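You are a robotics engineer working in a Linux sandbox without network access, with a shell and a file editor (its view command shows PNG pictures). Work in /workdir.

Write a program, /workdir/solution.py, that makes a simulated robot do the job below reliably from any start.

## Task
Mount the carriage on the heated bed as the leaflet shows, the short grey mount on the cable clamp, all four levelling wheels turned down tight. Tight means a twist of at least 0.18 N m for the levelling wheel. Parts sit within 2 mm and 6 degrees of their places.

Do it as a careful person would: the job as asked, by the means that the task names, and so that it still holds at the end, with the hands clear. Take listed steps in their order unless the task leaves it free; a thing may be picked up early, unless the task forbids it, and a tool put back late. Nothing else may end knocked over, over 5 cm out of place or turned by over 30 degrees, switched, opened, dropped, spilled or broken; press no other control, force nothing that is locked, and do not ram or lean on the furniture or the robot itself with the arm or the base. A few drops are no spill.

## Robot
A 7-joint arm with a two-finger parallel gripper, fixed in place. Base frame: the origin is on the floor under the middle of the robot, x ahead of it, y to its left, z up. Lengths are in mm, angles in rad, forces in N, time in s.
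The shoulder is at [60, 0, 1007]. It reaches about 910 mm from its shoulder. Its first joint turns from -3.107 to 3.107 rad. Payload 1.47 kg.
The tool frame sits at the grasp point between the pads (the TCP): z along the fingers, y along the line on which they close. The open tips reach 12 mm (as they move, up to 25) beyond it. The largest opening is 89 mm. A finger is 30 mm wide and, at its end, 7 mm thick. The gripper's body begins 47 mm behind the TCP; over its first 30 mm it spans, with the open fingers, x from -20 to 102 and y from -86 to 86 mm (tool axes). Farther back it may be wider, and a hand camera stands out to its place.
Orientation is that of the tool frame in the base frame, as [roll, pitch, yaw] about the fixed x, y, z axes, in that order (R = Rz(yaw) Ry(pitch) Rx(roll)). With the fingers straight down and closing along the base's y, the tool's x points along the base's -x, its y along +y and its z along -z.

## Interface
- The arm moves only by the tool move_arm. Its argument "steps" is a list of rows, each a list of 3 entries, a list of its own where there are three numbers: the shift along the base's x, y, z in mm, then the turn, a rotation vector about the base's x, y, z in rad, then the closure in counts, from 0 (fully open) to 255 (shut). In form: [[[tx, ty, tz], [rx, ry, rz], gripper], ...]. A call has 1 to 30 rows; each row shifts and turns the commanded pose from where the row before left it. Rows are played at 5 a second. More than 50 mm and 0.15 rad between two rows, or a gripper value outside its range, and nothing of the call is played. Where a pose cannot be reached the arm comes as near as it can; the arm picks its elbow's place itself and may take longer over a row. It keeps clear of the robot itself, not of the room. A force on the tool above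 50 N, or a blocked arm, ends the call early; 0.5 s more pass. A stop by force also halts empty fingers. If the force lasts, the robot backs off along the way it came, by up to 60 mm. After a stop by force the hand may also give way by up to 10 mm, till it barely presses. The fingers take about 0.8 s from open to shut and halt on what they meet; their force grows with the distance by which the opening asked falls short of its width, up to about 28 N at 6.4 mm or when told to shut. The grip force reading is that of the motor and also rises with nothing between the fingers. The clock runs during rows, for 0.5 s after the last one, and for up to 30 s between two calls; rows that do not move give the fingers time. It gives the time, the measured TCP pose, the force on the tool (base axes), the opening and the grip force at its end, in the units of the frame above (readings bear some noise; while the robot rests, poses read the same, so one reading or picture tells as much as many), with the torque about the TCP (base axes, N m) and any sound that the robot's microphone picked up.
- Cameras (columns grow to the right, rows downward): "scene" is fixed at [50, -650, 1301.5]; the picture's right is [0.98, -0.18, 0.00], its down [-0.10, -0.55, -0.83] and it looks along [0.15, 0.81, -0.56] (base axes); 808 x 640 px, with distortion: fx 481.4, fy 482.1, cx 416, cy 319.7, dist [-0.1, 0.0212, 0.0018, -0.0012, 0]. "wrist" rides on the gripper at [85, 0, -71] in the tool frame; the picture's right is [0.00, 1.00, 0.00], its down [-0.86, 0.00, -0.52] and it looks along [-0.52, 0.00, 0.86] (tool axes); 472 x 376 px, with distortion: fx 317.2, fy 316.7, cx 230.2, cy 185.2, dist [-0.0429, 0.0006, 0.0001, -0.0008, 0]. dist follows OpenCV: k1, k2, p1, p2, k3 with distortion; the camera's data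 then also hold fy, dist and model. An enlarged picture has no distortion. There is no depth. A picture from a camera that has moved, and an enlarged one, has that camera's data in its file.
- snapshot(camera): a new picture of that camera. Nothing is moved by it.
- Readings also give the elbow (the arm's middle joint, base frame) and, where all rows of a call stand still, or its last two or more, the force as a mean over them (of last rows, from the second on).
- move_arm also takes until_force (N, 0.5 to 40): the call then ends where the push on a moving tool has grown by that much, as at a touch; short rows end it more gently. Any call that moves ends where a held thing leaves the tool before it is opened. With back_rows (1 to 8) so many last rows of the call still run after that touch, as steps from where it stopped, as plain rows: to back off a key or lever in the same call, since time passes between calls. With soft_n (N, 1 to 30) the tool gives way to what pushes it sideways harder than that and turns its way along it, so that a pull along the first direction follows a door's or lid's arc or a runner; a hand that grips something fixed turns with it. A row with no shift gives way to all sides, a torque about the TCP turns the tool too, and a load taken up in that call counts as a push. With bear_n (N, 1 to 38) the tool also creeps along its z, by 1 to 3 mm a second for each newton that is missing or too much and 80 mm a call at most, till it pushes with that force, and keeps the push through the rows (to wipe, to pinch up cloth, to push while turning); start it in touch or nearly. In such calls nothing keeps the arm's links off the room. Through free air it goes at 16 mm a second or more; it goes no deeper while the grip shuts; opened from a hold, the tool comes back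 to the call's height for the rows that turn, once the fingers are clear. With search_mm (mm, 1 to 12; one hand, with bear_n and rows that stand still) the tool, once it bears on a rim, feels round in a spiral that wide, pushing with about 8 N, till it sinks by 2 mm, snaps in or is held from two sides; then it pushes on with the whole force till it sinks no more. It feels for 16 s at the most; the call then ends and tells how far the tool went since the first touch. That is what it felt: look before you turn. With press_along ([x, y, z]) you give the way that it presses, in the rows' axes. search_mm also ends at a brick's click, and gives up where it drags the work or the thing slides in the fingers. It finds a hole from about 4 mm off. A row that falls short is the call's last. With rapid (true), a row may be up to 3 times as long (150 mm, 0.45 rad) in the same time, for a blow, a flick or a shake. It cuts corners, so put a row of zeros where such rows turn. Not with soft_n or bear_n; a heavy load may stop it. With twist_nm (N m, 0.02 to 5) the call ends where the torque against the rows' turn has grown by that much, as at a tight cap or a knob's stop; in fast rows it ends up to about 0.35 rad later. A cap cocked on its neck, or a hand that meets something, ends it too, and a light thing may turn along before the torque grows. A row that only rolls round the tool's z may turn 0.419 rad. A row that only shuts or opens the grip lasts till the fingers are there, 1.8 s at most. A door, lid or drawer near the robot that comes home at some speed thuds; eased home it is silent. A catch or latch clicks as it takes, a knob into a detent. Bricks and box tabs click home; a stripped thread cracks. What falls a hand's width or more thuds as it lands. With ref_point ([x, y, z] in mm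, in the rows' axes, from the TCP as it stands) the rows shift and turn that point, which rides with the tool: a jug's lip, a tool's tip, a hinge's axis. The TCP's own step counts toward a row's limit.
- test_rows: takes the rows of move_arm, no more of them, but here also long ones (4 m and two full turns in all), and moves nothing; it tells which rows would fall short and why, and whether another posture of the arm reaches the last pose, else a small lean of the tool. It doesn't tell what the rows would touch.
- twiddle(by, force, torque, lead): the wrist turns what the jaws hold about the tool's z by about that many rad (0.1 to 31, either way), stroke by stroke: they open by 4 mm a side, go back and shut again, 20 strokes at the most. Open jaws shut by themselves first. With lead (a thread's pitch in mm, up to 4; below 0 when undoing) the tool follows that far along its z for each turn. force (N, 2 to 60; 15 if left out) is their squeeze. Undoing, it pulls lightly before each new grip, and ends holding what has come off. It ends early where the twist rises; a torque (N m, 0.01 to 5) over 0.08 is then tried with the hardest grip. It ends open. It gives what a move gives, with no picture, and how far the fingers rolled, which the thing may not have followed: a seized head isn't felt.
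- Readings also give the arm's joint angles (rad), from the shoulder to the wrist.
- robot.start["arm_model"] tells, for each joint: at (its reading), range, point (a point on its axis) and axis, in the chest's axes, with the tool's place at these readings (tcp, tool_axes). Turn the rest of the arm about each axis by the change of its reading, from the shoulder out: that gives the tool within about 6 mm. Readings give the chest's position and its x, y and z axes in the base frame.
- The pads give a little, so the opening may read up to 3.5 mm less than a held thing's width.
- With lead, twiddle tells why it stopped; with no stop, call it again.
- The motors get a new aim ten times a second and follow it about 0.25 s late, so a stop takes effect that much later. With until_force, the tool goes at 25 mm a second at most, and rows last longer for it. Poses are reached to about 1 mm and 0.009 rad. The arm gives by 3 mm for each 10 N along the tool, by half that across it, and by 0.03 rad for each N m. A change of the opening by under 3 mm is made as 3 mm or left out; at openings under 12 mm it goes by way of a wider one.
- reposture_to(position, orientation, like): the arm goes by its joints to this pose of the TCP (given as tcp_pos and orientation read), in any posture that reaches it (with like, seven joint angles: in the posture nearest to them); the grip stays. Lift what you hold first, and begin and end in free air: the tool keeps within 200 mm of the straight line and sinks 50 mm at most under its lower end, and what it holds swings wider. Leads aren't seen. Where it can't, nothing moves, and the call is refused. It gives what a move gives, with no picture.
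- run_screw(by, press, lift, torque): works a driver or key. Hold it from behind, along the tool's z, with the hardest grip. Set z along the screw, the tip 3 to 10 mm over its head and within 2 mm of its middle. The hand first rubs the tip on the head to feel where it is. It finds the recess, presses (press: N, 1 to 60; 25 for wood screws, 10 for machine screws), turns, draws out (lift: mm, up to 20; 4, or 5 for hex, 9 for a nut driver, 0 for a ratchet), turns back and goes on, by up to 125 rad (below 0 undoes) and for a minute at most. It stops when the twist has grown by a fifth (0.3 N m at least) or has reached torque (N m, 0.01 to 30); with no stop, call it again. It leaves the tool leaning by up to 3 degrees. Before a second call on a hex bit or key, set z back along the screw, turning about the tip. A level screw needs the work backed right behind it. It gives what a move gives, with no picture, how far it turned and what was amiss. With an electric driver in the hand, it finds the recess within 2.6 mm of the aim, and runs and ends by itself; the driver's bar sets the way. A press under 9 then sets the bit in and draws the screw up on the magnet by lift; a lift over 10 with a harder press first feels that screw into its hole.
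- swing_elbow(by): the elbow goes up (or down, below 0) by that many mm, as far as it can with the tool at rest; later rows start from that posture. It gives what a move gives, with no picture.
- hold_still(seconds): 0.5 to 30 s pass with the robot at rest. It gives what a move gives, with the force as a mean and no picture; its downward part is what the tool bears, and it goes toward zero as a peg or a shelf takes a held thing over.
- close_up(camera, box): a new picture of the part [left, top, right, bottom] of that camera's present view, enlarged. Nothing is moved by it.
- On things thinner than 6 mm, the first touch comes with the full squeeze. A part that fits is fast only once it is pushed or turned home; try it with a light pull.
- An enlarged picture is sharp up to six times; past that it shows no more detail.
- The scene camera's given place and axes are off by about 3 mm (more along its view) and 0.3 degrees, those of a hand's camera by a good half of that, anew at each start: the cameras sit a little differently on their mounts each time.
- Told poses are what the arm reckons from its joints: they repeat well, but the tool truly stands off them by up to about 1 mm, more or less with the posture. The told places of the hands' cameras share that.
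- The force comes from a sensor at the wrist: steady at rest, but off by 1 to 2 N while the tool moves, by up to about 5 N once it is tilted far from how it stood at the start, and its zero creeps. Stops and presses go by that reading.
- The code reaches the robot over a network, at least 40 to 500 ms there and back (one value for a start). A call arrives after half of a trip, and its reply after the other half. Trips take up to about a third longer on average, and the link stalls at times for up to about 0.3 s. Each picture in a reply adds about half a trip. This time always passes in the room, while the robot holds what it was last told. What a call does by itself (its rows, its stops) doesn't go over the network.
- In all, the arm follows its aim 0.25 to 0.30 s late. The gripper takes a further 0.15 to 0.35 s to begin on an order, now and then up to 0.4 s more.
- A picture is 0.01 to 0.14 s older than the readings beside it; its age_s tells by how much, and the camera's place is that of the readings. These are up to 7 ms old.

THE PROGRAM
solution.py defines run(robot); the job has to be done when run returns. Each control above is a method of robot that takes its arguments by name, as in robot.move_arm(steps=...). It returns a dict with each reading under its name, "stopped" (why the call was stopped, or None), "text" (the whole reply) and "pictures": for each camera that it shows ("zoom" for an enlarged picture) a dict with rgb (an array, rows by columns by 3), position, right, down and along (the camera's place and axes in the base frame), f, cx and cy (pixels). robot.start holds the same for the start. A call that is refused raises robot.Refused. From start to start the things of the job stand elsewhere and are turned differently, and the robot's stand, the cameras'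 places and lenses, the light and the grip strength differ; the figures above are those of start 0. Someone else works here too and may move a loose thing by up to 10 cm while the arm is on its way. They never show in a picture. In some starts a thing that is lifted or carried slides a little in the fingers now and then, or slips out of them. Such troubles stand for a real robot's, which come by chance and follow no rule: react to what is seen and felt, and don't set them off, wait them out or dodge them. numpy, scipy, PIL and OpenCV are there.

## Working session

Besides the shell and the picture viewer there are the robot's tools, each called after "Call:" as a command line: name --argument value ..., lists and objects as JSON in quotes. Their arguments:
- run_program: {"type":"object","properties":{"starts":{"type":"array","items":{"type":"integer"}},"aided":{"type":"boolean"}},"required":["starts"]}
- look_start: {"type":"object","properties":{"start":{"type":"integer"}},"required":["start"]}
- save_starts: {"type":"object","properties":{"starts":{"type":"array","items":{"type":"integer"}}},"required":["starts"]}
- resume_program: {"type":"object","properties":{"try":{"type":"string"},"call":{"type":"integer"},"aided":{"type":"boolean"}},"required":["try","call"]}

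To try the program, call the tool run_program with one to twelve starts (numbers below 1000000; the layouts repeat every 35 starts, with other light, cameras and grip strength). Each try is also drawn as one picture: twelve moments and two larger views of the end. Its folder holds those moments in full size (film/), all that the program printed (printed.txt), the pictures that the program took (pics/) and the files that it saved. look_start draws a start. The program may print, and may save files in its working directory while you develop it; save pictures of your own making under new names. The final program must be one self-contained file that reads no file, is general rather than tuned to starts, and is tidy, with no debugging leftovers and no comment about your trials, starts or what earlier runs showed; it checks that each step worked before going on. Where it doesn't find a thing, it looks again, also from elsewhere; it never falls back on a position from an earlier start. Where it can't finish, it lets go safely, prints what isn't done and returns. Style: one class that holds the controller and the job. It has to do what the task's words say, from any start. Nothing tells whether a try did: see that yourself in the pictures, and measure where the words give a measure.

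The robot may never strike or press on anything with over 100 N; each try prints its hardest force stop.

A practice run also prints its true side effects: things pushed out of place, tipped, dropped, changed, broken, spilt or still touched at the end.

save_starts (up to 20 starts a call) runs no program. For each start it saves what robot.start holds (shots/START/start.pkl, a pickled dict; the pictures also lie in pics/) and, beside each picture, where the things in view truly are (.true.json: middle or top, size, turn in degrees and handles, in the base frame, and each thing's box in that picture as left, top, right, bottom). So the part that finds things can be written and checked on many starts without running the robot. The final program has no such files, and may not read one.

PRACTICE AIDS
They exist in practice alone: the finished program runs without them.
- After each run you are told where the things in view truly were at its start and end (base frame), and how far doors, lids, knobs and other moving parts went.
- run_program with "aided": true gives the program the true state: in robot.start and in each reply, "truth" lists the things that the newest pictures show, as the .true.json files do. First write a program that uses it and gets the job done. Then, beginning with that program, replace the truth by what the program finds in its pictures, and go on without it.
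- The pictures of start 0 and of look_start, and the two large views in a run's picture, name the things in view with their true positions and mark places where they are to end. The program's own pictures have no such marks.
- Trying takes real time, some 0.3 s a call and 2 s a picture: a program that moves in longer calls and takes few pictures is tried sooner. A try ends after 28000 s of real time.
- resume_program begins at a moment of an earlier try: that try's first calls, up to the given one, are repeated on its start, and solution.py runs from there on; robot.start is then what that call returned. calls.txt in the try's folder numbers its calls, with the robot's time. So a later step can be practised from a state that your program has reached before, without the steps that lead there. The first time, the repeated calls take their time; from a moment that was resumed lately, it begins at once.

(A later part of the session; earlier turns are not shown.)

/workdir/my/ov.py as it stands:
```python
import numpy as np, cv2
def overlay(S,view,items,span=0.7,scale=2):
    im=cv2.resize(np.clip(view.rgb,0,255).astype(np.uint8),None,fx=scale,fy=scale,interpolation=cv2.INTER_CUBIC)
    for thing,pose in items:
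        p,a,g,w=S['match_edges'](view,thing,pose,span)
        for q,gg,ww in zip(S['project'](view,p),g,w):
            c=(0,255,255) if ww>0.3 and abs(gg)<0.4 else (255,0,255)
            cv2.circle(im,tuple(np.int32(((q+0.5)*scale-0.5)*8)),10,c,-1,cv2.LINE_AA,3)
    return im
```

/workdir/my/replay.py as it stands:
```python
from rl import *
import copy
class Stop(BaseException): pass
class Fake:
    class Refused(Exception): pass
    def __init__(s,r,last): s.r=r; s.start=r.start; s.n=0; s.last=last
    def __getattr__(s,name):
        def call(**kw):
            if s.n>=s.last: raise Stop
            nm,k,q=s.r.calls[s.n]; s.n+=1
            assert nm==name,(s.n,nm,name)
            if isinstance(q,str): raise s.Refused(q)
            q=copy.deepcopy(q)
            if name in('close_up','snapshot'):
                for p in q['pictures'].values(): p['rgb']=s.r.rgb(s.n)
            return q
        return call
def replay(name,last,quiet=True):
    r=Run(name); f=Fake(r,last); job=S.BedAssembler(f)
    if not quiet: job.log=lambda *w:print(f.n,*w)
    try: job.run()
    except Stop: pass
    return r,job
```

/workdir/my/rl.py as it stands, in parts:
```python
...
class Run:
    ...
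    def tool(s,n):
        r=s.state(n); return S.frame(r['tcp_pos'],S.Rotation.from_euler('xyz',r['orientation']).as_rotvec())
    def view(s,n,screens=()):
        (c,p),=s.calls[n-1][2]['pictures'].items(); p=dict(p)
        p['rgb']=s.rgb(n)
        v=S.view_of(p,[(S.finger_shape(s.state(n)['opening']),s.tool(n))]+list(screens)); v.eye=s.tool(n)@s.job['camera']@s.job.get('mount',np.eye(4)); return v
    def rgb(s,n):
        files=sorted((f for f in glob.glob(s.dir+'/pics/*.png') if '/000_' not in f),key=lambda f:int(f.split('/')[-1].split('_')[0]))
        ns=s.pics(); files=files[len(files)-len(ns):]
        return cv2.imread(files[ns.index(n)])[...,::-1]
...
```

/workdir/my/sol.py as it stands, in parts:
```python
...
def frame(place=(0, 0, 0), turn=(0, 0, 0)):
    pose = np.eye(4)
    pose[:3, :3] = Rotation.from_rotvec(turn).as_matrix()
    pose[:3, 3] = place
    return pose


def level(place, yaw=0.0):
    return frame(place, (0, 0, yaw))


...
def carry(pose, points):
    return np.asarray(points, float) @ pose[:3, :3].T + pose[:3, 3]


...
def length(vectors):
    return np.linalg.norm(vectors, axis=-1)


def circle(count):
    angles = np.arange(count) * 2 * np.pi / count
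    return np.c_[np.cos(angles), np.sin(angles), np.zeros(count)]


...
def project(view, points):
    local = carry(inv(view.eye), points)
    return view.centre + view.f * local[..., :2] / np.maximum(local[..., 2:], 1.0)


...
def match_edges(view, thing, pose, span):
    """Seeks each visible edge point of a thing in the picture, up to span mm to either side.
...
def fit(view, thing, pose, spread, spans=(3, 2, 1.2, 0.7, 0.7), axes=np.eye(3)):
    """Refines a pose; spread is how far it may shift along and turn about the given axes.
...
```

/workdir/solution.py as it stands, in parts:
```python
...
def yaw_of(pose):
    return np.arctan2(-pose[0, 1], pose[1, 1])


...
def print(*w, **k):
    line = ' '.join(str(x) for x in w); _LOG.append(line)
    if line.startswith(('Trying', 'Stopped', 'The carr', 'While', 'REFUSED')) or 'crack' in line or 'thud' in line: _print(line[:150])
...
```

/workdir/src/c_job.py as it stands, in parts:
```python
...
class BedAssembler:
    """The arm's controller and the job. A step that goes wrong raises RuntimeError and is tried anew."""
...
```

Call:
run_program --starts '[56,57,58,59,60,61,62,63,64,65,66,67]'

```text
start 56: the program ran to its end; ended at 992 s after 578 calls; force stops 0; side effects: none; picture: runs/032_start56/film.png
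truly, at the start (base frame, mm): cable clamp middle [548.0, 14.0, 746.0], turned 126.0 degrees; short bed mount middle [501.0, 450.0, 747.0], turned 24.0 degrees; tall bed mount middle [325.0, 240.0, 749.0], turned 141.0 degrees; tall bed mount middle [209.0, 469.0, 749.0], turned 21.0 degrees; tall bed mount middle [398.0, 637.0, 749.0], turned 153.0 degrees; bed carriage middle [604.0, 160.0, 751.0], turned -60.0 degrees; levelling wheel middle [447.0, 112.0, 746.0], turned -116.0 degrees; levelling wheel middle [329.0, 418.0, 746.0], turned 134.0 degrees; levelling wheel middle [188.0, 401.0, 746.0], turned -110.0 degrees; levelling wheel middle [351.0, 556.0, 746.0], turned -35.0 degrees; heated bed middle [445.0, 304.0, 766.0], turned -45.0 degrees
truly, at the end (base frame, mm): cable clamp middle [450.0, 377.0, 760.0], turned -45.0 degrees; tall bed mount middle [456.0, 218.0, 763.0], turned 134.0 degrees; tall bed mount middle [360.0, 314.0, 763.0], turned -162.0 degrees; bed carriage middle [446.0, 304.0, 783.0], turned -45.0 degrees; levelling wheel middle [360.0, 314.0, 781.0], turned -87.0 degrees; levelling wheel middle [436.0, 390.0, 781.0], turned 159.0 degrees; levelling wheel middle [456.0, 218.0, 781.0], turned 151.0 degrees; levelling wheel middle [533.0, 294.0, 781.0], turned -71.0 degrees; heated bed middle [446.0, 304.0, 766.0], turned -45.0 degrees; leaflet middle [723.0, 477.0, 873.0], turned -48.0 degrees
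Trying again: the cable clamp is no longer where it was
Trying again: the cable clamp is no longer where it was
The carriage is mounted and all four wheels are tight.

start 57: the program ran to its end; ended at 1017 s after 609 calls; force stops 0; side effects: none; picture: runs/032_start57/film.png
truly, at the start (base frame, mm): cable clamp middle [448.0, 80.0, 746.0], turned -19.0 degrees; short bed mount middle [474.0, 453.0, 747.0], turned -10.0 degrees; tall bed mount middle [541.0, 592.0, 749.0], turned 3.0 degrees; tall bed mount middle [267.0, 277.0, 749.0], turned 1.0 degrees; tall bed mount middle [475.0, 587.0, 749.0], turned 116.0 degrees; bed carriage middle [622.0, 107.0, 751.0], turned -58.0 degrees; levelling wheel middle [364.0, 460.0, 746.0], turned 88.0 degrees; levelling wheel middle [420.0, 398.0, 746.0], turned -176.0 degrees; levelling wheel middle [344.0, 260.0, 746.0], turned 86.0 degrees; levelling wheel middle [322.0, 406.0, 746.0], turned -120.0 degrees; heated bed middle [516.0, 304.0, 766.0], turned -45.0 degrees
truly, at the end (base frame, mm): cable clamp middle [521.0, 378.0, 760.0], turned -45.0 degrees; tall bed mount middle [527.0, 218.0, 763.0], turned -23.0 degrees; tall bed mount middle [431.0, 314.0, 763.0], turned 157.0 degrees; bed carriage middle [517.0, 305.0, 783.0], turned -45.0 degrees; levelling wheel middle [508.0, 390.0, 781.0], turned 113.0 degrees; levelling wheel middle [431.0, 314.0, 781.0], turned -165.0 degrees; levelling wheel middle [604.0, 294.0, 781.0], turned 156.0 degrees; levelling wheel middle [527.0, 218.0, 781.0], turned -148.0 degrees; heated bed middle [517.0, 304.0, 766.0], turned -45.0 degrees
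The carriage is mounted and all four wheels are tight.

start 58: the program ran to its end; ended at 1149 s after 644 calls; force stops 0; side effects: none; picture: runs/032_start58/film.png
truly, at the start (base frame, mm): cable clamp middle [530.0, 186.0, 746.0], turned 133.0 degrees; short bed mount middle [400.0, 649.0, 747.0], turned -112.0 degrees; tall bed mount middle [465.0, 629.0, 749.0], turned -81.0 degrees; tall bed mount middle [382.0, 284.0, 749.0], turned -178.0 degrees; tall bed mount middle [303.0, 449.0, 749.0], turned 148.0 degrees; bed carriage middle [676.0, 203.0, 751.0], turned 39.0 degrees; levelling wheel middle [255.0, 474.0, 746.0], turned 12.0 degrees; levelling wheel middle [427.0, 495.0, 746.0], turned 62.0 degrees; levelling wheel middle [305.0, 354.0, 746.0], turned -18.0 degrees; levelling wheel middle [450.0, 190.0, 746.0], turned -137.0 degrees; heated bed middle [516.0, 375.0, 766.0], turned -45.0 degrees
truly, at the end (base frame, mm): cable clamp middle [520.0, 448.0, 760.0], turned -45.0 degrees; tall bed mount middle [430.0, 386.0, 763.0], turned -144.0 degrees; tall bed mount middle [525.0, 289.0, 763.0], turned 120.0 degrees; bed carriage middle [516.0, 375.0, 783.0], turned 135.0 degrees; levelling wheel middle [525.0, 289.0, 781.0], turned -86.0 degrees; levelling wheel middle [430.0, 385.0, 781.0], turned 84.0 degrees; levelling wheel middle [602.0, 365.0, 781.0], turned -22.0 degrees; levelling wheel middle [506.0, 461.0, 781.0], turned -78.0 degrees; heated bed middle [516.0, 375.0, 766.0], turned -45.0 degrees
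Trying again: the short mount slipped out of the fingers
The carriage is mounted and all four wheels are tight.

start 59: the program ran to its end; ended at 1078 s after 657 calls; force stops 0; side effects: none; picture: runs/032_start59/film.png
truly, at the start (base frame, mm): cable clamp middle [534.0, 441.0, 746.0], turned -103.0 degrees; short bed mount middle [278.0, 213.0, 747.0], turned 100.0 degrees; tall bed mount middle [278.0, 520.0, 749.0], turned 135.0 degrees; tall bed mount middle [194.0, 383.0, 749.0], turned -144.0 degrees; tall bed mount middle [348.0, 439.0, 749.0], turned -116.0 degrees; bed carriage middle [619.0, 219.0, 751.0], turned 46.0 degrees; levelling wheel middle [449.0, 144.0, 746.0], turned -144.0 degrees; levelling wheel middle [153.0, 422.0, 746.0], turned 70.0 degrees; levelling wheel middle [476.0, 496.0, 746.0], turned 125.0 degrees; levelling wheel middle [343.0, 577.0, 746.0], turned 24.0 degrees; stepper driver middle [5.0, 694.0, 757.0], turned -45.0 degrees; memory stick middle [43.0, 729.0, 763.0], turned -45.0 degrees; stepper driver middle [-19.0, 718.0, 757.0], turned -45.0 degrees; relay middle [17.0, 755.0, 760.0], turned -45.0 degrees
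truly, at the end (base frame, mm): cable clamp middle [413.0, 412.0, 760.0], turned -44.0 degrees; tall bed mount middle [419.0, 253.0, 763.0], turned 180.0 degrees; tall bed mount middle [323.0, 349.0, 763.0], turned -121.0 degrees; bed carriage middle [409.0, 339.0, 783.0], turned 135.0 degrees; levelling wheel middle [419.0, 253.0, 781.0], turned -71.0 degrees; levelling wheel middle [323.0, 349.0, 781.0], turned 110.0 degrees; levelling wheel middle [496.0, 329.0, 781.0], turned 27.0 degrees; levelling wheel middle [399.0, 425.0, 781.0], turned 29.0 degrees; heated bed middle [409.0, 339.0, 766.0], turned -45.0 degrees; leaflet middle [586.0, 610.0, 873.0], turned -45.0 degrees
Trying again: the cable clamp is no longer where it was
The carriage is mounted and all four wheels are tight.

start 60: the program ran to its end; ended at 1123 s after 664 calls; force stops 0; side effects: none; picture: runs/032_start60/film.png
truly, at the start (base frame, mm): cable clamp middle [412.0, 55.0, 746.0], turned -142.0 degrees; short bed mount middle [603.0, 303.0, 747.0], turned 113.0 degrees; tall bed mount middle [749.0, 213.0, 749.0], turned -9.0 degrees; tall bed mount middle [440.0, 385.0, 749.0], turned 95.0 degrees; tall bed mount middle [710.0, 294.0, 749.0], turned -166.0 degrees; bed carriage middle [509.0, -66.0, 751.0], turned 177.0 degrees; levelling wheel middle [403.0, 333.0, 746.0], turned -36.0 degrees; levelling wheel middle [507.0, 310.0, 746.0], turned 135.0 degrees; levelling wheel middle [416.0, 132.0, 746.0], turned -131.0 degrees; levelling wheel middle [667.0, 438.0, 746.0], turned -162.0 degrees
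truly, at the end (base frame, mm): cable clamp middle [634.0, 199.0, 760.0], turned -90.0 degrees; tall bed mount middle [525.0, 217.0, 763.0], turned -30.0 degrees; tall bed mount middle [633.0, 82.0, 763.0], turned 55.0 degrees; tall bed mount middle [525.0, 81.0, 763.0], turned -178.0 degrees; bed carriage middle [579.0, 150.0, 783.0], turned 90.0 degrees; levelling wheel middle [525.0, 217.0, 781.0], turned 35.0 degrees; levelling wheel middle [526.0, 81.0, 781.0], turned 158.0 degrees; levelling wheel middle [634.0, 82.0, 781.0], turned -27.0 degrees; levelling wheel middle [633.0, 218.0, 781.0], turned -121.0 degrees; heated bed middle [579.0, 149.0, 766.0], turned -90.0 degrees
Trying again: the levelling wheel slipped out of the fingers
The carriage is mounted and all four wheels are tight.

start 61: the program ran to its end; ended at 1074 s after 613 calls; force stops 0; side effects: none; picture: runs/032_start61/film.png
truly, at the start (base frame, mm): cable clamp middle [633.0, -150.0, 746.0], turned 51.0 degrees; short bed mount middle [607.0, 189.0, 747.0], turned 127.0 degrees; tall bed mount middle [312.0, -97.0, 749.0], turned -79.0 degrees; tall bed mount middle [330.0, -25.0, 749.0], turned -151.0 degrees; tall bed mount middle [411.0, 98.0, 749.0], turned 7.0 degrees; bed carriage middle [421.0, -296.0, 751.0], turned -15.0 degrees; levelling wheel middle [542.0, 159.0, 746.0], turned -66.0 degrees; levelling wheel middle [433.0, 150.0, 746.0], turned -141.0 degrees; levelling wheel middle [346.0, 124.0, 746.0], turned -96.0 degrees; levelling wheel middle [595.0, 61.0, 746.0], turned 58.0 degrees; heated bed middle [480.0, -100.0, 766.0], turned -90.0 degrees; stepper driver middle [444.0, 437.0, 757.0], turned -90.0 degrees; memory stick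 middle [496.0, 435.0, 763.0], turned -90.0 degrees
truly, at the end (base frame, mm): cable clamp middle [534.0, -51.0, 760.0], turned -90.0 degrees; tall bed mount middle [426.0, -168.0, 763.0], turned -89.0 degrees; tall bed mount middle [425.0, -32.0, 763.0], turned -17.0 degrees; bed carriage middle [480.0, -100.0, 783.0], turned 90.0 degrees; levelling wheel middle [534.0, -32.0, 781.0], turned -84.0 degrees; levelling wheel middle [426.0, -169.0, 781.0], turned 131.0 degrees; levelling wheel middle [426.0, -33.0, 781.0], turned -69.0 degrees; levelling wheel middle [534.0, -168.0, 781.0], turned 51.0 degrees; heated bed middle [480.0, -100.0, 766.0], turned -90.0 degrees; leaflet middle [806.0, -14.0, 873.0], turned -97.0 degrees
Trying again: the levelling wheel slipped out of the fingers
The carriage is mounted and all four wheels are tight.

start 62: the program ran to its end; ended at 1033 s after 566 calls; force stops 0; side effects: none; picture: runs/032_start62/film.png
truly, at the start (base frame, mm): cable clamp middle [305.0, -119.0, 746.0], turned -120.0 degrees; short bed mount middle [516.0, 95.0, 747.0], turned 9.0 degrees; tall bed mount middle [595.0, 26.0, 749.0], turned 91.0 degrees; tall bed mount middle [439.0, 174.0, 749.0], turned 123.0 degrees; tall bed mount middle [609.0, -109.0, 749.0], turned 144.0 degrees; bed carriage middle [485.0, -318.0, 751.0], turned -24.0 degrees; levelling wheel middle [505.0, 154.0, 746.0], turned 47.0 degrees; levelling wheel middle [609.0, -181.0, 746.0], turned 158.0 degrees; levelling wheel middle [347.0, 57.0, 746.0], turned 62.0 degrees; levelling wheel middle [569.0, 158.0, 746.0], turned -87.0 degrees; heated bed middle [480.0, -100.0, 766.0], turned -90.0 degrees
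truly, at the end (base frame, mm): cable clamp middle [534.0, -50.0, 760.0], turned -91.0 degrees; tall bed mount middle [426.0, -168.0, 763.0], turned 84.0 degrees; tall bed mount middle [534.0, -167.0, 763.0], turned 78.0 degrees; tall bed mount middle [426.0, -31.0, 763.0], turned 157.0 degrees; bed carriage middle [480.0, -100.0, 783.0], turned 90.0 degrees; levelling wheel middle [426.0, -168.0, 781.0], turned -35.0 degrees; levelling wheel middle [534.0, -31.0, 781.0], turned -177.0 degrees; levelling wheel middle [534.0, -167.0, 781.0], turned 50.0 degrees; levelling wheel middle [426.0, -32.0, 781.0], turned -100.0 degrees; heated bed middle [480.0, -100.0, 766.0], turned -90.0 degrees; leaflet middle [823.0, -153.0, 873.0], turned -87.0 degrees
Trying again: the tall mount is no longer where it was
The carriage is mounted and all four wheels are tight.

start 63: the program ran to its end; ended at 932 s after 559 calls; force stops 0; side effects: none; picture: runs/032_start63/film.png
truly, at the start (base frame, mm): cable clamp middle [564.0, 41.0, 746.0], turned 106.0 degrees; short bed mount middle [601.0, 338.0, 747.0], turned -25.0 degrees; tall bed mount middle [421.0, 384.0, 749.0], turned 19.0 degrees; tall bed mount middle [662.0, 323.0, 749.0], turned 14.0 degrees; tall bed mount middle [460.0, 548.0, 749.0], turned 176.0 degrees; bed carriage middle [678.0, 119.0, 751.0], turned -42.0 degrees; levelling wheel middle [539.0, 443.0, 746.0], turned 55.0 degrees; levelling wheel middle [354.0, 205.0, 746.0], turned -102.0 degrees; levelling wheel middle [383.0, 109.0, 746.0], turned 113.0 degrees; levelling wheel middle [282.0, 286.0, 746.0], turned 58.0 degrees; stepper driver middle [111.0, 588.0, 757.0], turned -45.0 degrees; stepper driver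 middle [87.0, 612.0, 757.0], turned -45.0 degrees; memory stick middle [149.0, 623.0, 763.0], turned -45.0 degrees; stepper driver middle [63.0, 636.0, 757.0], turned -45.0 degrees; relay middle [123.0, 649.0, 760.0], turned -45.0 degrees; stepper driver middle [39.0, 660.0, 757.0], turned -45.0 degrees
truly, at the end (base frame, mm): cable clamp middle [521.0, 306.0, 760.0], turned -46.0 degrees; tall bed mount middle [528.0, 147.0, 763.0], turned -6.0 degrees; tall bed mount middle [431.0, 243.0, 763.0], turned 18.0 degrees; tall bed mount middle [603.0, 223.0, 763.0], turned 142.0 degrees; bed carriage middle [517.0, 234.0, 783.0], turned -45.0 degrees; levelling wheel middle [528.0, 147.0, 781.0], turned -47.0 degrees; levelling wheel middle [431.0, 243.0, 781.0], turned -35.0 degrees; levelling wheel middle [507.0, 320.0, 781.0], turned 158.0 degrees; levelling wheel middle [604.0, 224.0, 781.0], turned -10.0 degrees; heated bed middle [517.0, 233.0, 766.0], turned -45.0 degrees; leaflet middle [689.0, 514.0, 873.0], turned -48.0 degrees
The carriage is mounted and all four wheels are tight.

start 64: the program ran to its end; ended at 909 s after 553 calls; force stops 0; side effects: none; picture: runs/032_start64/film.png
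truly, at the start (base frame, mm): cable clamp middle [496.0, 66.0, 746.0], turned 104.0 degrees; short bed mount middle [296.0, 403.0, 747.0], turned 96.0 degrees; tall bed mount middle [529.0, 466.0, 749.0], turned -95.0 degrees; tall bed mount middle [475.0, 487.0, 749.0], turned 111.0 degrees; tall bed mount middle [287.0, 286.0, 749.0], turned -151.0 degrees; bed carriage middle [648.0, 216.0, 751.0], turned 175.0 degrees; levelling wheel middle [471.0, 140.0, 746.0], turned -1.0 degrees; levelling wheel middle [391.0, 451.0, 746.0], turned 54.0 degrees; levelling wheel middle [237.0, 387.0, 746.0], turned 151.0 degrees; levelling wheel middle [331.0, 147.0, 746.0], turned 48.0 degrees; heated bed middle [445.0, 304.0, 766.0], turned -45.0 degrees; folded teal t-shirt middle [723.0, -59.0, 771.0], turned -44.0 degrees
truly, at the end (base frame, mm): cable clamp middle [449.0, 378.0, 760.0], turned -45.0 degrees; tall bed mount middle [359.0, 315.0, 763.0], turned -96.0 degrees; tall bed mount middle [456.0, 219.0, 763.0], turned -169.0 degrees; bed carriage middle [446.0, 305.0, 783.0], turned 135.0 degrees; levelling wheel middle [456.0, 218.0, 781.0], turned -35.0 degrees; levelling wheel middle [532.0, 295.0, 781.0], turned 27.0 degrees; levelling wheel middle [359.0, 314.0, 781.0], turned 168.0 degrees; levelling wheel middle [435.0, 391.0, 781.0], turned 101.0 degrees; heated bed middle [446.0, 305.0, 766.0], turned -45.0 degrees
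The carriage is mounted and all four wheels are tight.

start 65: the program ran to its end; ended at 1244 s after 634 calls; force stops 0; side effects: none; picture: runs/032_start65/film.png
truly, at the start (base frame, mm): cable clamp middle [479.0, 102.0, 746.0], turned -93.0 degrees; short bed mount middle [654.0, 394.0, 747.0], turned 11.0 degrees; tall bed mount middle [576.0, 427.0, 749.0], turned -113.0 degrees; tall bed mount middle [418.0, 502.0, 749.0], turned 86.0 degrees; tall bed mount middle [363.0, 497.0, 749.0], turned -99.0 degrees; bed carriage middle [633.0, 206.0, 751.0], turned 43.0 degrees; levelling wheel middle [257.0, 316.0, 746.0], turned 110.0 degrees; levelling wheel middle [425.0, 654.0, 746.0], turned -57.0 degrees; levelling wheel middle [405.0, 197.0, 746.0], turned 41.0 degrees; levelling wheel middle [380.0, 568.0, 746.0], turned -71.0 degrees; heated bed middle [481.0, 339.0, 766.0], turned -45.0 degrees
truly, at the end (base frame, mm): cable clamp middle [485.0, 413.0, 760.0], turned -45.0 degrees; tall bed mount middle [492.0, 253.0, 763.0], turned -123.0 degrees; tall bed mount middle [567.0, 330.0, 763.0], turned 63.0 degrees; tall bed mount middle [396.0, 350.0, 763.0], turned -112.0 degrees; bed carriage middle [482.0, 340.0, 783.0], turned -45.0 degrees; levelling wheel middle [568.0, 330.0, 781.0], turned 99.0 degrees; levelling wheel middle [396.0, 350.0, 781.0], turned 16.0 degrees; levelling wheel middle [472.0, 426.0, 781.0], turned 75.0 degrees; levelling wheel middle [492.0, 254.0, 781.0], turned -31.0 degrees; heated bed middle [482.0, 340.0, 766.0], turned -45.0 degrees
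The carriage is mounted and all four wheels are tight.

start 66: the program ran to its end; ended at 1049 s after 607 calls; force stops 0; side effects: none; picture: runs/032_start66/film.png
truly, at the start (base frame, mm): cable clamp middle [487.0, 52.0, 746.0], turned 66.0 degrees; short bed mount middle [667.0, 287.0, 747.0], turned 72.0 degrees; tall bed mount middle [569.0, 364.0, 749.0], turned -16.0 degrees; tall bed mount middle [431.0, 509.0, 749.0], turned -114.0 degrees; bed carriage middle [588.0, 159.0, 751.0], turned 81.0 degrees; levelling wheel middle [487.0, 640.0, 746.0], turned -52.0 degrees; levelling wheel middle [384.0, 452.0, 746.0], turned -6.0 degrees; levelling wheel middle [355.0, 190.0, 746.0], turned 23.0 degrees; levelling wheel middle [215.0, 392.0, 746.0], turned 79.0 degrees; heated bed middle [445.0, 304.0, 766.0], turned -45.0 degrees; leaflet middle [720.0, 478.0, 873.0], turned -54.0 degrees
truly, at the end (base frame, mm): cable clamp middle [449.0, 376.0, 760.0], turned -45.0 degrees; tall bed mount middle [358.0, 313.0, 763.0], turned -9.0 degrees; tall bed mount middle [455.0, 217.0, 763.0], turned -119.0 degrees; bed carriage middle [445.0, 304.0, 783.0], turned 135.0 degrees; levelling wheel middle [359.0, 313.0, 781.0], turned 19.0 degrees; levelling wheel middle [531.0, 293.0, 781.0], turned 0.0 degrees; levelling wheel middle [435.0, 389.0, 781.0], turned -144.0 degrees; levelling wheel middle [455.0, 217.0, 781.0], turned -32.0 degrees; heated bed middle [445.0, 303.0, 766.0], turned -45.0 degrees; leaflet middle [720.0, 478.0, 873.0], turned -54.0 degrees
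The carriage is mounted and all four wheels are tight.
Stopped: the arm fell short of its goal. Still to do: square the bed.

start 67: the program ran to its end; ended at 905 s after 562 calls; force stops 0; side effects: none; picture: runs/032_start67/film.png
truly, at the start (base frame, mm): cable clamp middle [496.0, 38.0, 746.0], turned 76.0 degrees; short bed mount middle [256.0, 340.0, 747.0], turned 29.0 degrees; tall bed mount middle [405.0, 465.0, 749.0], turned 41.0 degrees; tall bed mount middle [273.0, 288.0, 749.0], turned -153.0 degrees; tall bed mount middle [228.0, 237.0, 749.0], turned -3.0 degrees; bed carriage middle [645.0, 128.0, 751.0], turned 141.0 degrees; levelling wheel middle [387.0, 171.0, 746.0], turned -131.0 degrees; levelling wheel middle [433.0, 81.0, 746.0], turned -138.0 degrees; levelling wheel middle [316.0, 375.0, 746.0], turned -98.0 degrees; levelling wheel middle [613.0, 365.0, 746.0], turned -42.0 degrees; heated bed middle [481.0, 269.0, 766.0], turned -45.0 degrees
truly, at the end (base frame, mm): cable clamp middle [484.0, 342.0, 760.0], turned -45.0 degrees; short bed mount middle [471.0, 355.0, 764.0], turned 14.0 degrees; tall bed mount middle [394.0, 279.0, 763.0], turned 24.0 degrees; tall bed mount middle [566.0, 258.0, 763.0], turned 176.0 degrees; tall bed mount middle [490.0, 182.0, 763.0], turned -36.0 degrees; bed carriage middle [481.0, 269.0, 783.0], turned 135.0 degrees; levelling wheel middle [567.0, 259.0, 781.0], turned -81.0 degrees; levelling wheel middle [471.0, 355.0, 781.0], turned -77.0 degrees; levelling wheel middle [394.0, 279.0, 781.0], turned -89.0 degrees; levelling wheel middle [490.0, 182.0, 781.0], turned -128.0 degrees; heated bed middle [481.0, 269.0, 766.0], turned -45.0 degrees;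 leaflet middle [734.0, 486.0, 873.0], turned -50.0 degrees
The carriage is mounted and all four wheels are tight.
```

```bash
cd /workdir; cp my/final_v1.py solution.py; tail -12 runs/032_start66/log.txt | cut -c1-260; cd my; python3 - <<'E'
from rl import *
r=Run('032_start66')
for n in range(len(r.calls)-24,len(r.calls)+1):
    c=r.calls[n-1]
    if c[0] in('move_arm','reposture_to'):
        q=c[2]; print(n,c[0][:4],len(c[1].get('steps',[])),np.array(q['tcp_pos']),'%.2f'%S.yaw_of(r.tool(n)),np.array(q['joint angles']),q['opening'],q['force'],(q['stopped'] or '')[:40])
E
grep -h "square" /workdir/runs/032_*/log.txt | awk '{printf "%s/%s ",$4,$5}'
```

```text
   # 540 move_arm ['stopped in row 10: the torque grew by the amount asked; the commanded pose is now the measured one']
 981.0 #557 not yet tight [0.06 0.12 0.25 0.21 0.13 0.22 0.24 0.18 0.2  0.19 0.2  0.15 0.23 0.19 0.13 0.23 0.23]
 986.5 #560 wheel [0.26 0.14 0.61] 0.01 0.86 [ 0.41  0.49  0.16  1.89 -0.11  0.78 -2.4 ]
1001.4 #571 TIGHT [0.06 0.12 0.25 0.21 0.13 0.22 0.24 0.18 0.2  0.19 0.2  0.15 0.23 0.19 0.13 0.23 0.23 0.17 0.31 0.14 0.08 0.27 0.3  0.23 0.17 0.16 0.33]
1004.3 #574 track [-0.77 -0.   -0.  ] -47.37 0.99
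1004.3 #575 height levelling wheel [0.03 0.31 1.04] [0.   0.   0.16] 0.92 1.0
The carriage is mounted and all four wheels are tight.
1010.2 #578 track [ 0.22 -0.59 -0.01] -47.2 0.81
1010.2 #578 square 3.26 -2.02
1026.5 #591 track [ 2.26  1.98 -0.01] -45.44 0.7
1026.5 #591 square 3.34 -0.26
Stopped: the arm fell short of its goal. Still to do: square the bed.
583 move 2 [444.9 304.4 796.9] -2.38 [ 0.83  0.33 -0.17  2.16  0.09  0.66 -0.16] 82.0 [-0.8, 1.3, 2.4] 
584 move 2 [444.6 304.3 796.9] -2.37 [ 0.83  0.33 -0.17  2.15  0.09  0.66 -0.17] 82.0 [0.4, 1.7, 2.4] 
585 move 2 [444.5 304.  796.8] -2.36 [ 0.83  0.34 -0.17  2.15  0.09  0.67 -0.17] 82.0 [-2.1, 0.5, 3.9] 
586 move 2 [444.6 303.9 796.7] -2.36 [ 0.83  0.33 -0.17  2.15  0.09  0.66 -0.17] 82.0 [-1.2, 0.9, 3.7] 
587 move 2 [444.6 303.9 796.7] -2.36 [ 0.83  0.33 -0.17  2.16  0.09  0.66 -0.17] 82.0 [-1.3, 0.5, 3.7] 
588 move 2 [444.6 303.8 796.7] -2.36 [ 0.83  0.33 -0.17  2.16  0.09  0.66 -0.17] 82.0 [-1.6, -0.3, 4.2] 
589 move 3 [444.7 303.7 796.8] -2.36 [ 0.83  0.33 -0.17  2.16  0.09  0.66 -0.17] 88.8 [-0.2, -0.6, 0.3] 
590 move 4 [444.7 304.1 867. ] -2.35 [ 0.84  0.19 -0.17  2.11  0.04  0.83 -0.14] 88.8 [-0.2, -0.7, 0.1] 
592 move 2 [447.5 305.7 818.8] -2.36 [ 0.82  0.29 -0.16  2.13  0.07  0.72 -0.16] 88.8 [-0.4, -0.5, 0.2] 
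593 move 6 [447.5 305.5 796.2] -2.36 [ 0.81  0.34 -0.15  2.14  0.09  0.67 -0.17] 88.8 [-0.3, -0.4, 0.1] 
594 move 3 [447.2 306.  796.7] -2.36 [ 0.81  0.34 -0.15  2.14  0.09  0.67 -0.17] 82.0 [0.0, -1.1, 1.1] 
595 move 2 [447.3 305.9 796.6] -2.36 [ 0.81  0.34 -0.15  2.14  0.09  0.66 -0.17] 82.0 [0.2, 2.2, 0.9] 
596 move 2 [447.2 306.2 796.5] -2.36 [ 0.81  0.34 -0.15  2.15  0.08  0.66 -0.17] 82.0 [4.1, 4.1, 0.6] 
597 move 2 [447.1 306.1 796.8] -2.36 [ 0.81  0.34 -0.15  2.15  0.08  0.65 -0.17] 82.0 [7.3, 5.4, 0.3] 
598 move 2 [446.7 305.9 797.8] -2.36 [ 0.81  0.33 -0.15  2.16  0.09  0.64 -0.17] 82.0 [9.1, 8.0, 0.2] 
599 move 2 [446.8 306.1 797.3] -2.36 [ 0.81  0.33 -0.15  2.16  0.09  0.65 -0.17] 82.0 [11.0, 9.5, 0.1] 
600 move 2 [446.7 306.  797.5] -2.36 [ 0.81  0.33 -0.15  2.16  0.09  0.65 -0.17] 82.0 [11.6, 10.3, 0.1] 
601 move 2 [446.4 305.7 798.2] -2.36 [ 0.81  0.33 -0.15  2.16  0.08  0.65 -0.17] 82.0 [12.6, 12.3, 0.1] 
602 move 2 [446.4 305.7 798.3] -2.36 [ 0.81  0.33 -0.15  2.15  0.08  0.66 -0.17] 82.0 [14.9, 12.9, 0.2] 
603 move 3 [446.9 306.2 797.7] -2.36 [ 0.81  0.34 -0.14  2.14  0.08  0.67 -0.17] 88.8 [-0.4, -0.7, 0.1] 
604 move 4 [436.6 295.8 864.4] -2.35 [ 0.82  0.18 -0.16  2.13  0.03  0.86 -0.14] 88.8 [-0.4, -0.8, 0.2] 
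605 move 4 [436.6 295.7 864.4] -2.35 [ 0.82  0.18 -0.16  2.13  0.03  0.86 -0.14] 88.8 [-0.3, -0.8, 0.1] 
606 move 3 [436.6 295.7 864.4] -2.35 [ 0.82  0.18 -0.16  2.13  0.03  0.86 -0.14] 88.8 [-0.4, -0.7, 0.2] 
607 move 5 [373.6 247.6 953.7] -2.38 [ 0.82 -0.22 -0.14  2.31 -0.03  1.05 -0.06] 88.8 [-0.5, -0.5, 0.1] 
3.9/-2.12 1.2/0.12 4.03/-2.14 0.84/-0.11 3.43/-2.13 0.59/-0.1 3.48/-2.1 1.63/0.48 0.72/0.04 3.31/-2.01 0.96/0.17 4.02/-2.27 1.48/0.27 0.0/0.0 3.6/-2.18 0.52/0.12 3.45/-2.13 1.19/0.08 3.54/-2.06 0.7/0.18 3.7/-2.18 0.85/0.08 3.26/-2.02 3.34/-0.26 fell/short 4.05/-2.2 0.51/-0.04 
```

```bash
cd /workdir/my; sed -n 1,30p ov.py; python3 - <<'E'
from rl import *
r=Run('032_start66')
log=open(r.dir+'/log.txt').read().split('\n'); print([l for l in log if ' bed [' in l])
home=S.level((445,303.7,r.job['bed'][2,3]),np.radians(-45.15))
asm=[(t,home@s) for t,s in r.job['placed']]
ims=[]
for n,b in((578,S.level((445.2,303.5,home[2,3]),np.radians(-47.2))),(591,home)):
    v=r.view(n,[(t,b@s) for t,s in r.job['placed']])
    for x,y in((0,0),(3,0),(0,3),(-3,0),(0,-3)):
        p,q=S.fit(v,S.BED,b@S.frame((x,y,0)),(2,2,.05,1e-4,1e-4,.02)); print(n,x,y,(p-b)[:2,3],'%.2f %.2f'%(np.degrees(S.yaw_of(p)),q))
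    pts,ac,g,w=S.match_edges(v,S.BED,b,3)
    im=cv2.resize(v.rgb.astype(np.uint8),None,fx=1.5,fy=1.5,interpolation=cv2.INTER_CUBIC)
    for u in S.project(v,pts): cv2.circle(im,tuple(np.int32((u+.5)*1.5)),1,(255,255,0),-1)
    ims.append(im)
cv2.imwrite('sheet.png',np.hstack(ims)[...,::-1])
E
```

```text
import numpy as np, cv2
def overlay(S,view,items,span=0.7,scale=2):
    im=cv2.resize(np.clip(view.rgb,0,255).astype(np.uint8),None,fx=scale,fy=scale,interpolation=cv2.INTER_CUBIC)
    for thing,pose in items:
        p,a,g,w=S['match_edges'](view,thing,pose,span)
        for q,gg,ww in zip(S['project'](view,p),g,w):
            c=(0,255,255) if ww>0.3 and abs(gg)<0.4 else (255,0,255)
            cv2.circle(im,tuple(np.int32(((q+0.5)*scale-0.5)*8)),10,c,-1,cv2.LINE_AA,3)
    return im
['  68.9 #46 bed [444.72 304.08 753.92] -0.79 camera [ 84.49   0.01 -72.35] [-0.27  0.26  0.16] 1.65']
578 0 0 [-0.47  0.4 ] -47.20 0.81
578 3 0 [ 1.9  -2.15] -47.21 0.66
578 0 3 [1.8  2.47] -47.19 0.66
578 -3 0 [-0.54  0.49] -47.20 0.82
578 0 -3 [-3.15 -1.19] -47.64 0.54
591 0 0 [-0.74 -0.9 ] -45.27 0.66
591 3 0 [ 1.49 -3.16] -45.31 0.56
591 0 3 [2.08 2.16] -45.30 0.70
591 -3 0 [-1.23 -0.42] -45.32 0.65
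591 0 -3 [-0.75 -0.9 ] -45.28 0.66
```

View /workdir/my/sheet.png

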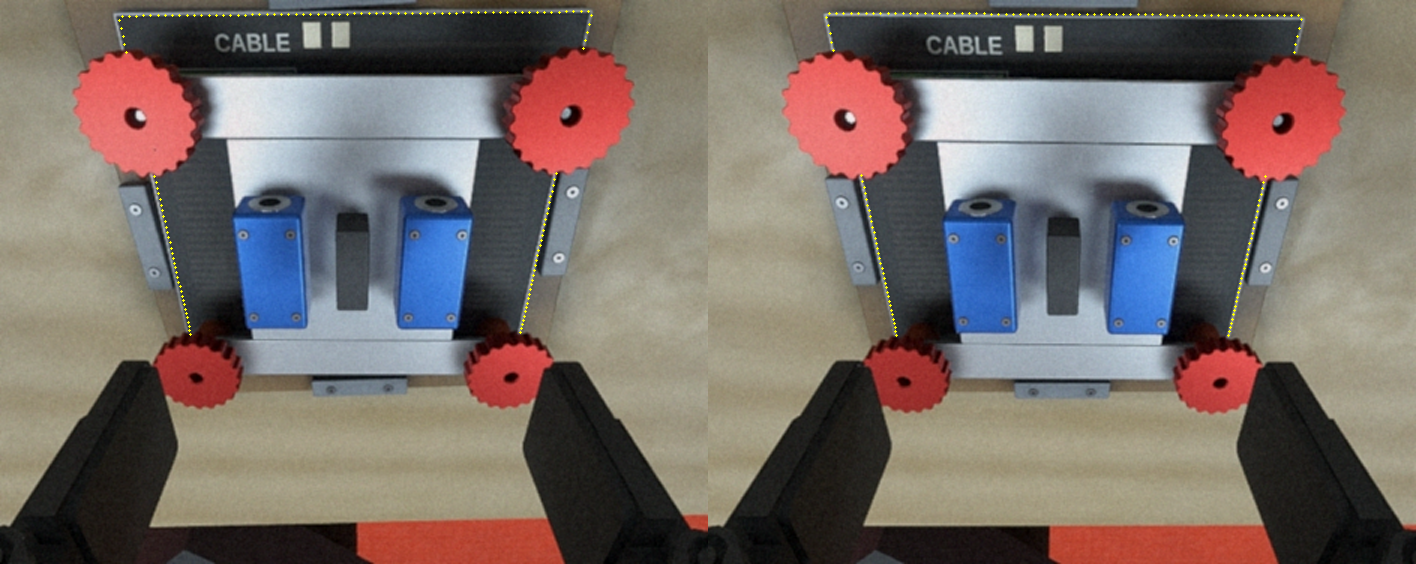

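```bash
cd /workdir/my; nproc; cat > amb.py <<'E'
from replay import *
import sys,io,contextlib
rows=[]
orig=S.BedAssembler.track_bed
def tb(self,place,cover):
    look=self.look; keep=[]
    self.look=lambda *a:(keep.append(look(*a)) or keep[-1])
    before=self.bed; orig(self,place,cover); del self.look
    v=keep[0]; sp=(2,2,.05,1e-4,1e-4,.02)
    p0,q0=S.fit(v,S.BED,before,sp)
    fs=[S.fit(v,S.BED,before@S.frame((x,y,0)),sp) for x in(-3,0,3) for y in(-3,0,3)]
    d=lambda p:S.length(S.carry(p,place)-S.carry(p0,place))
    o=max([(q,d(p)) for p,q in fs if d(p)>1.5],default=(0,0))
    rows.append((bool(place[0]),len(self.placed),round(q0,2),round(o[0],2),round(float(o[1]),1),round(float(max(q for p,q in fs)),2)))
S.BedAssembler.track_bed=tb
with contextlib.redirect_stdout(io.StringIO()):
    try: replay(sys.argv[1],10000)
    except Exception as e: rows.append((False,-1,0,0,0,str(e)[:40]))
c=[r for r in rows if r[0]]
print(sys.argv[1],'corner min q %.2f, min margin %.2f'%(min(r[2] for r in c),min(r[2]-r[3] for r in c)),'wide',[r[1:5] for r in rows if not r[0]])
E
ls -d ../runs/032_* | xargs -n1 basename | OMP_NUM_THREADS=1 timeout 560 xargs -P 6 -n1 python3 amb.py
```

```text
2
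032_start59 corner min q 0.96, min margin -0.01 wide [(5, 0.92, 0.87, 3.4), (5, 0.83, 0.71, 3.0), (10, 0.84, 0.7, 2.9), (10, 0.81, 0.7, 2.0), (10, 0.79, 0.65, 3.5)]
032_start57 corner min q 0.65, min margin -0.32 wide [(5, 0.76, 0.51, 4.2), (5, 0.75, 0.6, 3.0), (10, 0.75, 0.53, 2.9), (10, 0.75, 0.66, 3.5)]
032_start60 corner min q 0.95, min margin 0.01 wide [(5, 0.76, 0.7, 2.4), (5, 0.86, 0.84, 2.1), (10, 0.78, 0.72, 2.3), (10, 0.77, 0.73, 2.7)]
032_start58 corner min q 0.88, min margin 0.01 wide [(5, 0.82, 0.69, 3.1), (5, 0.8, 0.67, 3.0), (10, 0.82, 0.66, 3.4), (10, 0.77, 0.64, 3.9)]
032_start61 corner min q 0.97, min margin -0.01 wide [(5, 0.83, 0.71, 3.1), (5, 0.7, 0.63, 3.3), (10, 0.52, 0.53, 3.0), (10, 0.55, 0.57, 3.0), (10, 0.58, 0.59, 3.0)]
032_start56 corner min q 0.95, min margin -0.01 wide [(5, 0.82, 0.71, 2.2), (5, 0.75, 0.61, 2.6), (10, 0.75, 0.63, 2.4), (10, 0.78, 0.64, 4.6)]
032_start62 corner min q 0.95, min margin -0.01 wide [(5, 0.77, 0.53, 2.6), (5, 0.79, 0.63, 2.9), (10, 0.75, 0.65, 2.6), (10, 0.75, 0.67, 3.4)]
032_start63 corner min q 0.97, min margin 0.03 wide [(5, 0.95, 0.83, 2.1), (5, 0.87, 0.85, 2.5), (10, 0.85, 0.8, 2.3), (10, 0.88, 0.67, 4.4)]
032_start64 corner min q 0.98, min margin 0.01 wide [(5, 0.89, 0.77, 2.3), (5, 0.75, 0.74, 2.7), (10, 0.76, 0.72, 2.5), (10, 0.76, 0.69, 2.4)]
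032_start65 corner min q 0.76, min margin -0.22 wide [(5, 0.81, 0.72, 2.1), (5, 0.79, 0.62, 3.1), (10, 0.77, 0.59, 3.3), (10, 0.76, 0.65, 3.1)]
032_start67 corner min q 0.49, min margin -0.50 wide [(5, 0.76, 0.53, 3.0), (5, 0.75, 0.6, 3.1), (10, 0.77, 0.62, 2.5), (10, 0.74, 0.66, 3.0)]
032_start66 corner min q 0.96, min margin 0.00 wide [(5, 0.91, 0.74, 2.7), (5, 0.85, 0.79, 3.0), (10, 0.81, 0.67, 3.3), (10, 0.62, 0.7, 4.2)]
```

```bash
cd /workdir; wc -l src/*.py solution.py; cat my/final.sh; cat my/build.sh; cat src/dev.py; cat my/ed.py
```

```text
   505 src/a_vision.py
   251 src/b_find.py
   948 src/c_job.py
    38 src/dev.py
    55 src/drop.py
    13 src/test.py
  1678 solution.py
  3488 total
cd /workdir; sh my/build.sh; python3 - <<'P'
s=open('solution.py').read()
s=s.replace('    def log(self, *words):\n        pass\n\n','')
s='\n'.join(l for l in s.split('\n') if not l.lstrip().startswith('self.log('))
assert 'log(' not in s.replace('np.log(','').replace('# log(red / green) and log(','')
open('solution.py','w').write(s)
P
python3 -m py_compile solution.py; awk 'length > 120 {print FNR": "length}' solution.py; wc -l solution.py
cd /workdir; cat src/a_vision.py src/b_find.py src/c_job.py "$@" > solution.py; python3 -m py_compile solution.py


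import pickle, traceback
np.set_printoptions(precision=2, suppress=True, linewidth=220)
_LOG = []
_print = print
def print(*w, **k):
    line = ' '.join(str(x) for x in w); _LOG.append(line)
    if line.startswith(('Trying', 'Stopped', 'The carr', 'While', 'REFUSED')) or 'crack' in line or 'thud' in line: _print(line[:150])
class _Proxy:
    def __init__(s, robot):
        s._r = robot; s.start = robot.start; s.Refused = robot.Refused; s.calls = []
    def __getattr__(s, name):
        def call(**kw):
            try:
                r = getattr(s._r, name)(**kw)
            except s.Refused as e:
                print('REFUSED', name, e); s.calls.append((name, kw, str(e))); raise
            q = dict(r); q['pictures'] = {c: {k: v for k, v in p.items() if k != 'rgb'} for c, p in (r.get('pictures') or {}).items()}
            s.calls.append((name, kw, q))
            extra = [l for l in r['text'].split('\n') if l.split(':')[0] not in ('clock','tcp_pos','orientation','force','mean force','ft_torque','opening','gripper_force','joint angles','elbow','chest position','chest axes',"joints allow a turn about the tool's z of")]
            if name not in ('close_up', 'snapshot') and extra and not extra[0].startswith("stops so far") and not (len(extra) == 1 and 'by as much as was asked' in extra[0]):
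                print('   #', len(s.calls), name, extra)
            return r
        return call
def _log(self, *words):
    print(f"{self.state['clock']:6.1f} #{len(self.robot.calls)}", *[(round(float(w), 2) if isinstance(w, float) else w) for w in words], flush=True)
BedAssembler.log = _log
def run(robot):
    p = _Proxy(robot)
    job = BedAssembler(p)
    try:
        job.run()
    except Exception:
        traceback.print_exc(file=__import__('sys').stdout)
    open('log.txt', 'w').write('\n'.join(_LOG))
    pickle.dump((robot.start, p.calls), open('calls.pkl', 'wb'))
    pickle.dump({k: getattr(job, k) for k in ('bed', 'wood', 'leaflet', 'grasp', 'camera', 'sighted', 'placed', 'clutter', 'map_centre')}, open('job.pkl', 'wb'))
class Ed:
    def __init__(s,p): s.p='/workdir/src/'+p; s.s=open(s.p).read()
    def rep(s,a,b):
        assert s.s.count(a)==1,(s.s.count(a),a)
        s.s=s.s.replace(a,b)
    def between(s,a,b,new):
        assert s.s.count(a)==1,(s.s.count(a),a)
        i=s.s.index(a); j=s.s.index(b,i+len(a)); s.s=s.s[:i]+new+s.s[j:]
    def save(s): open(s.p,'w').write(s.s)
```

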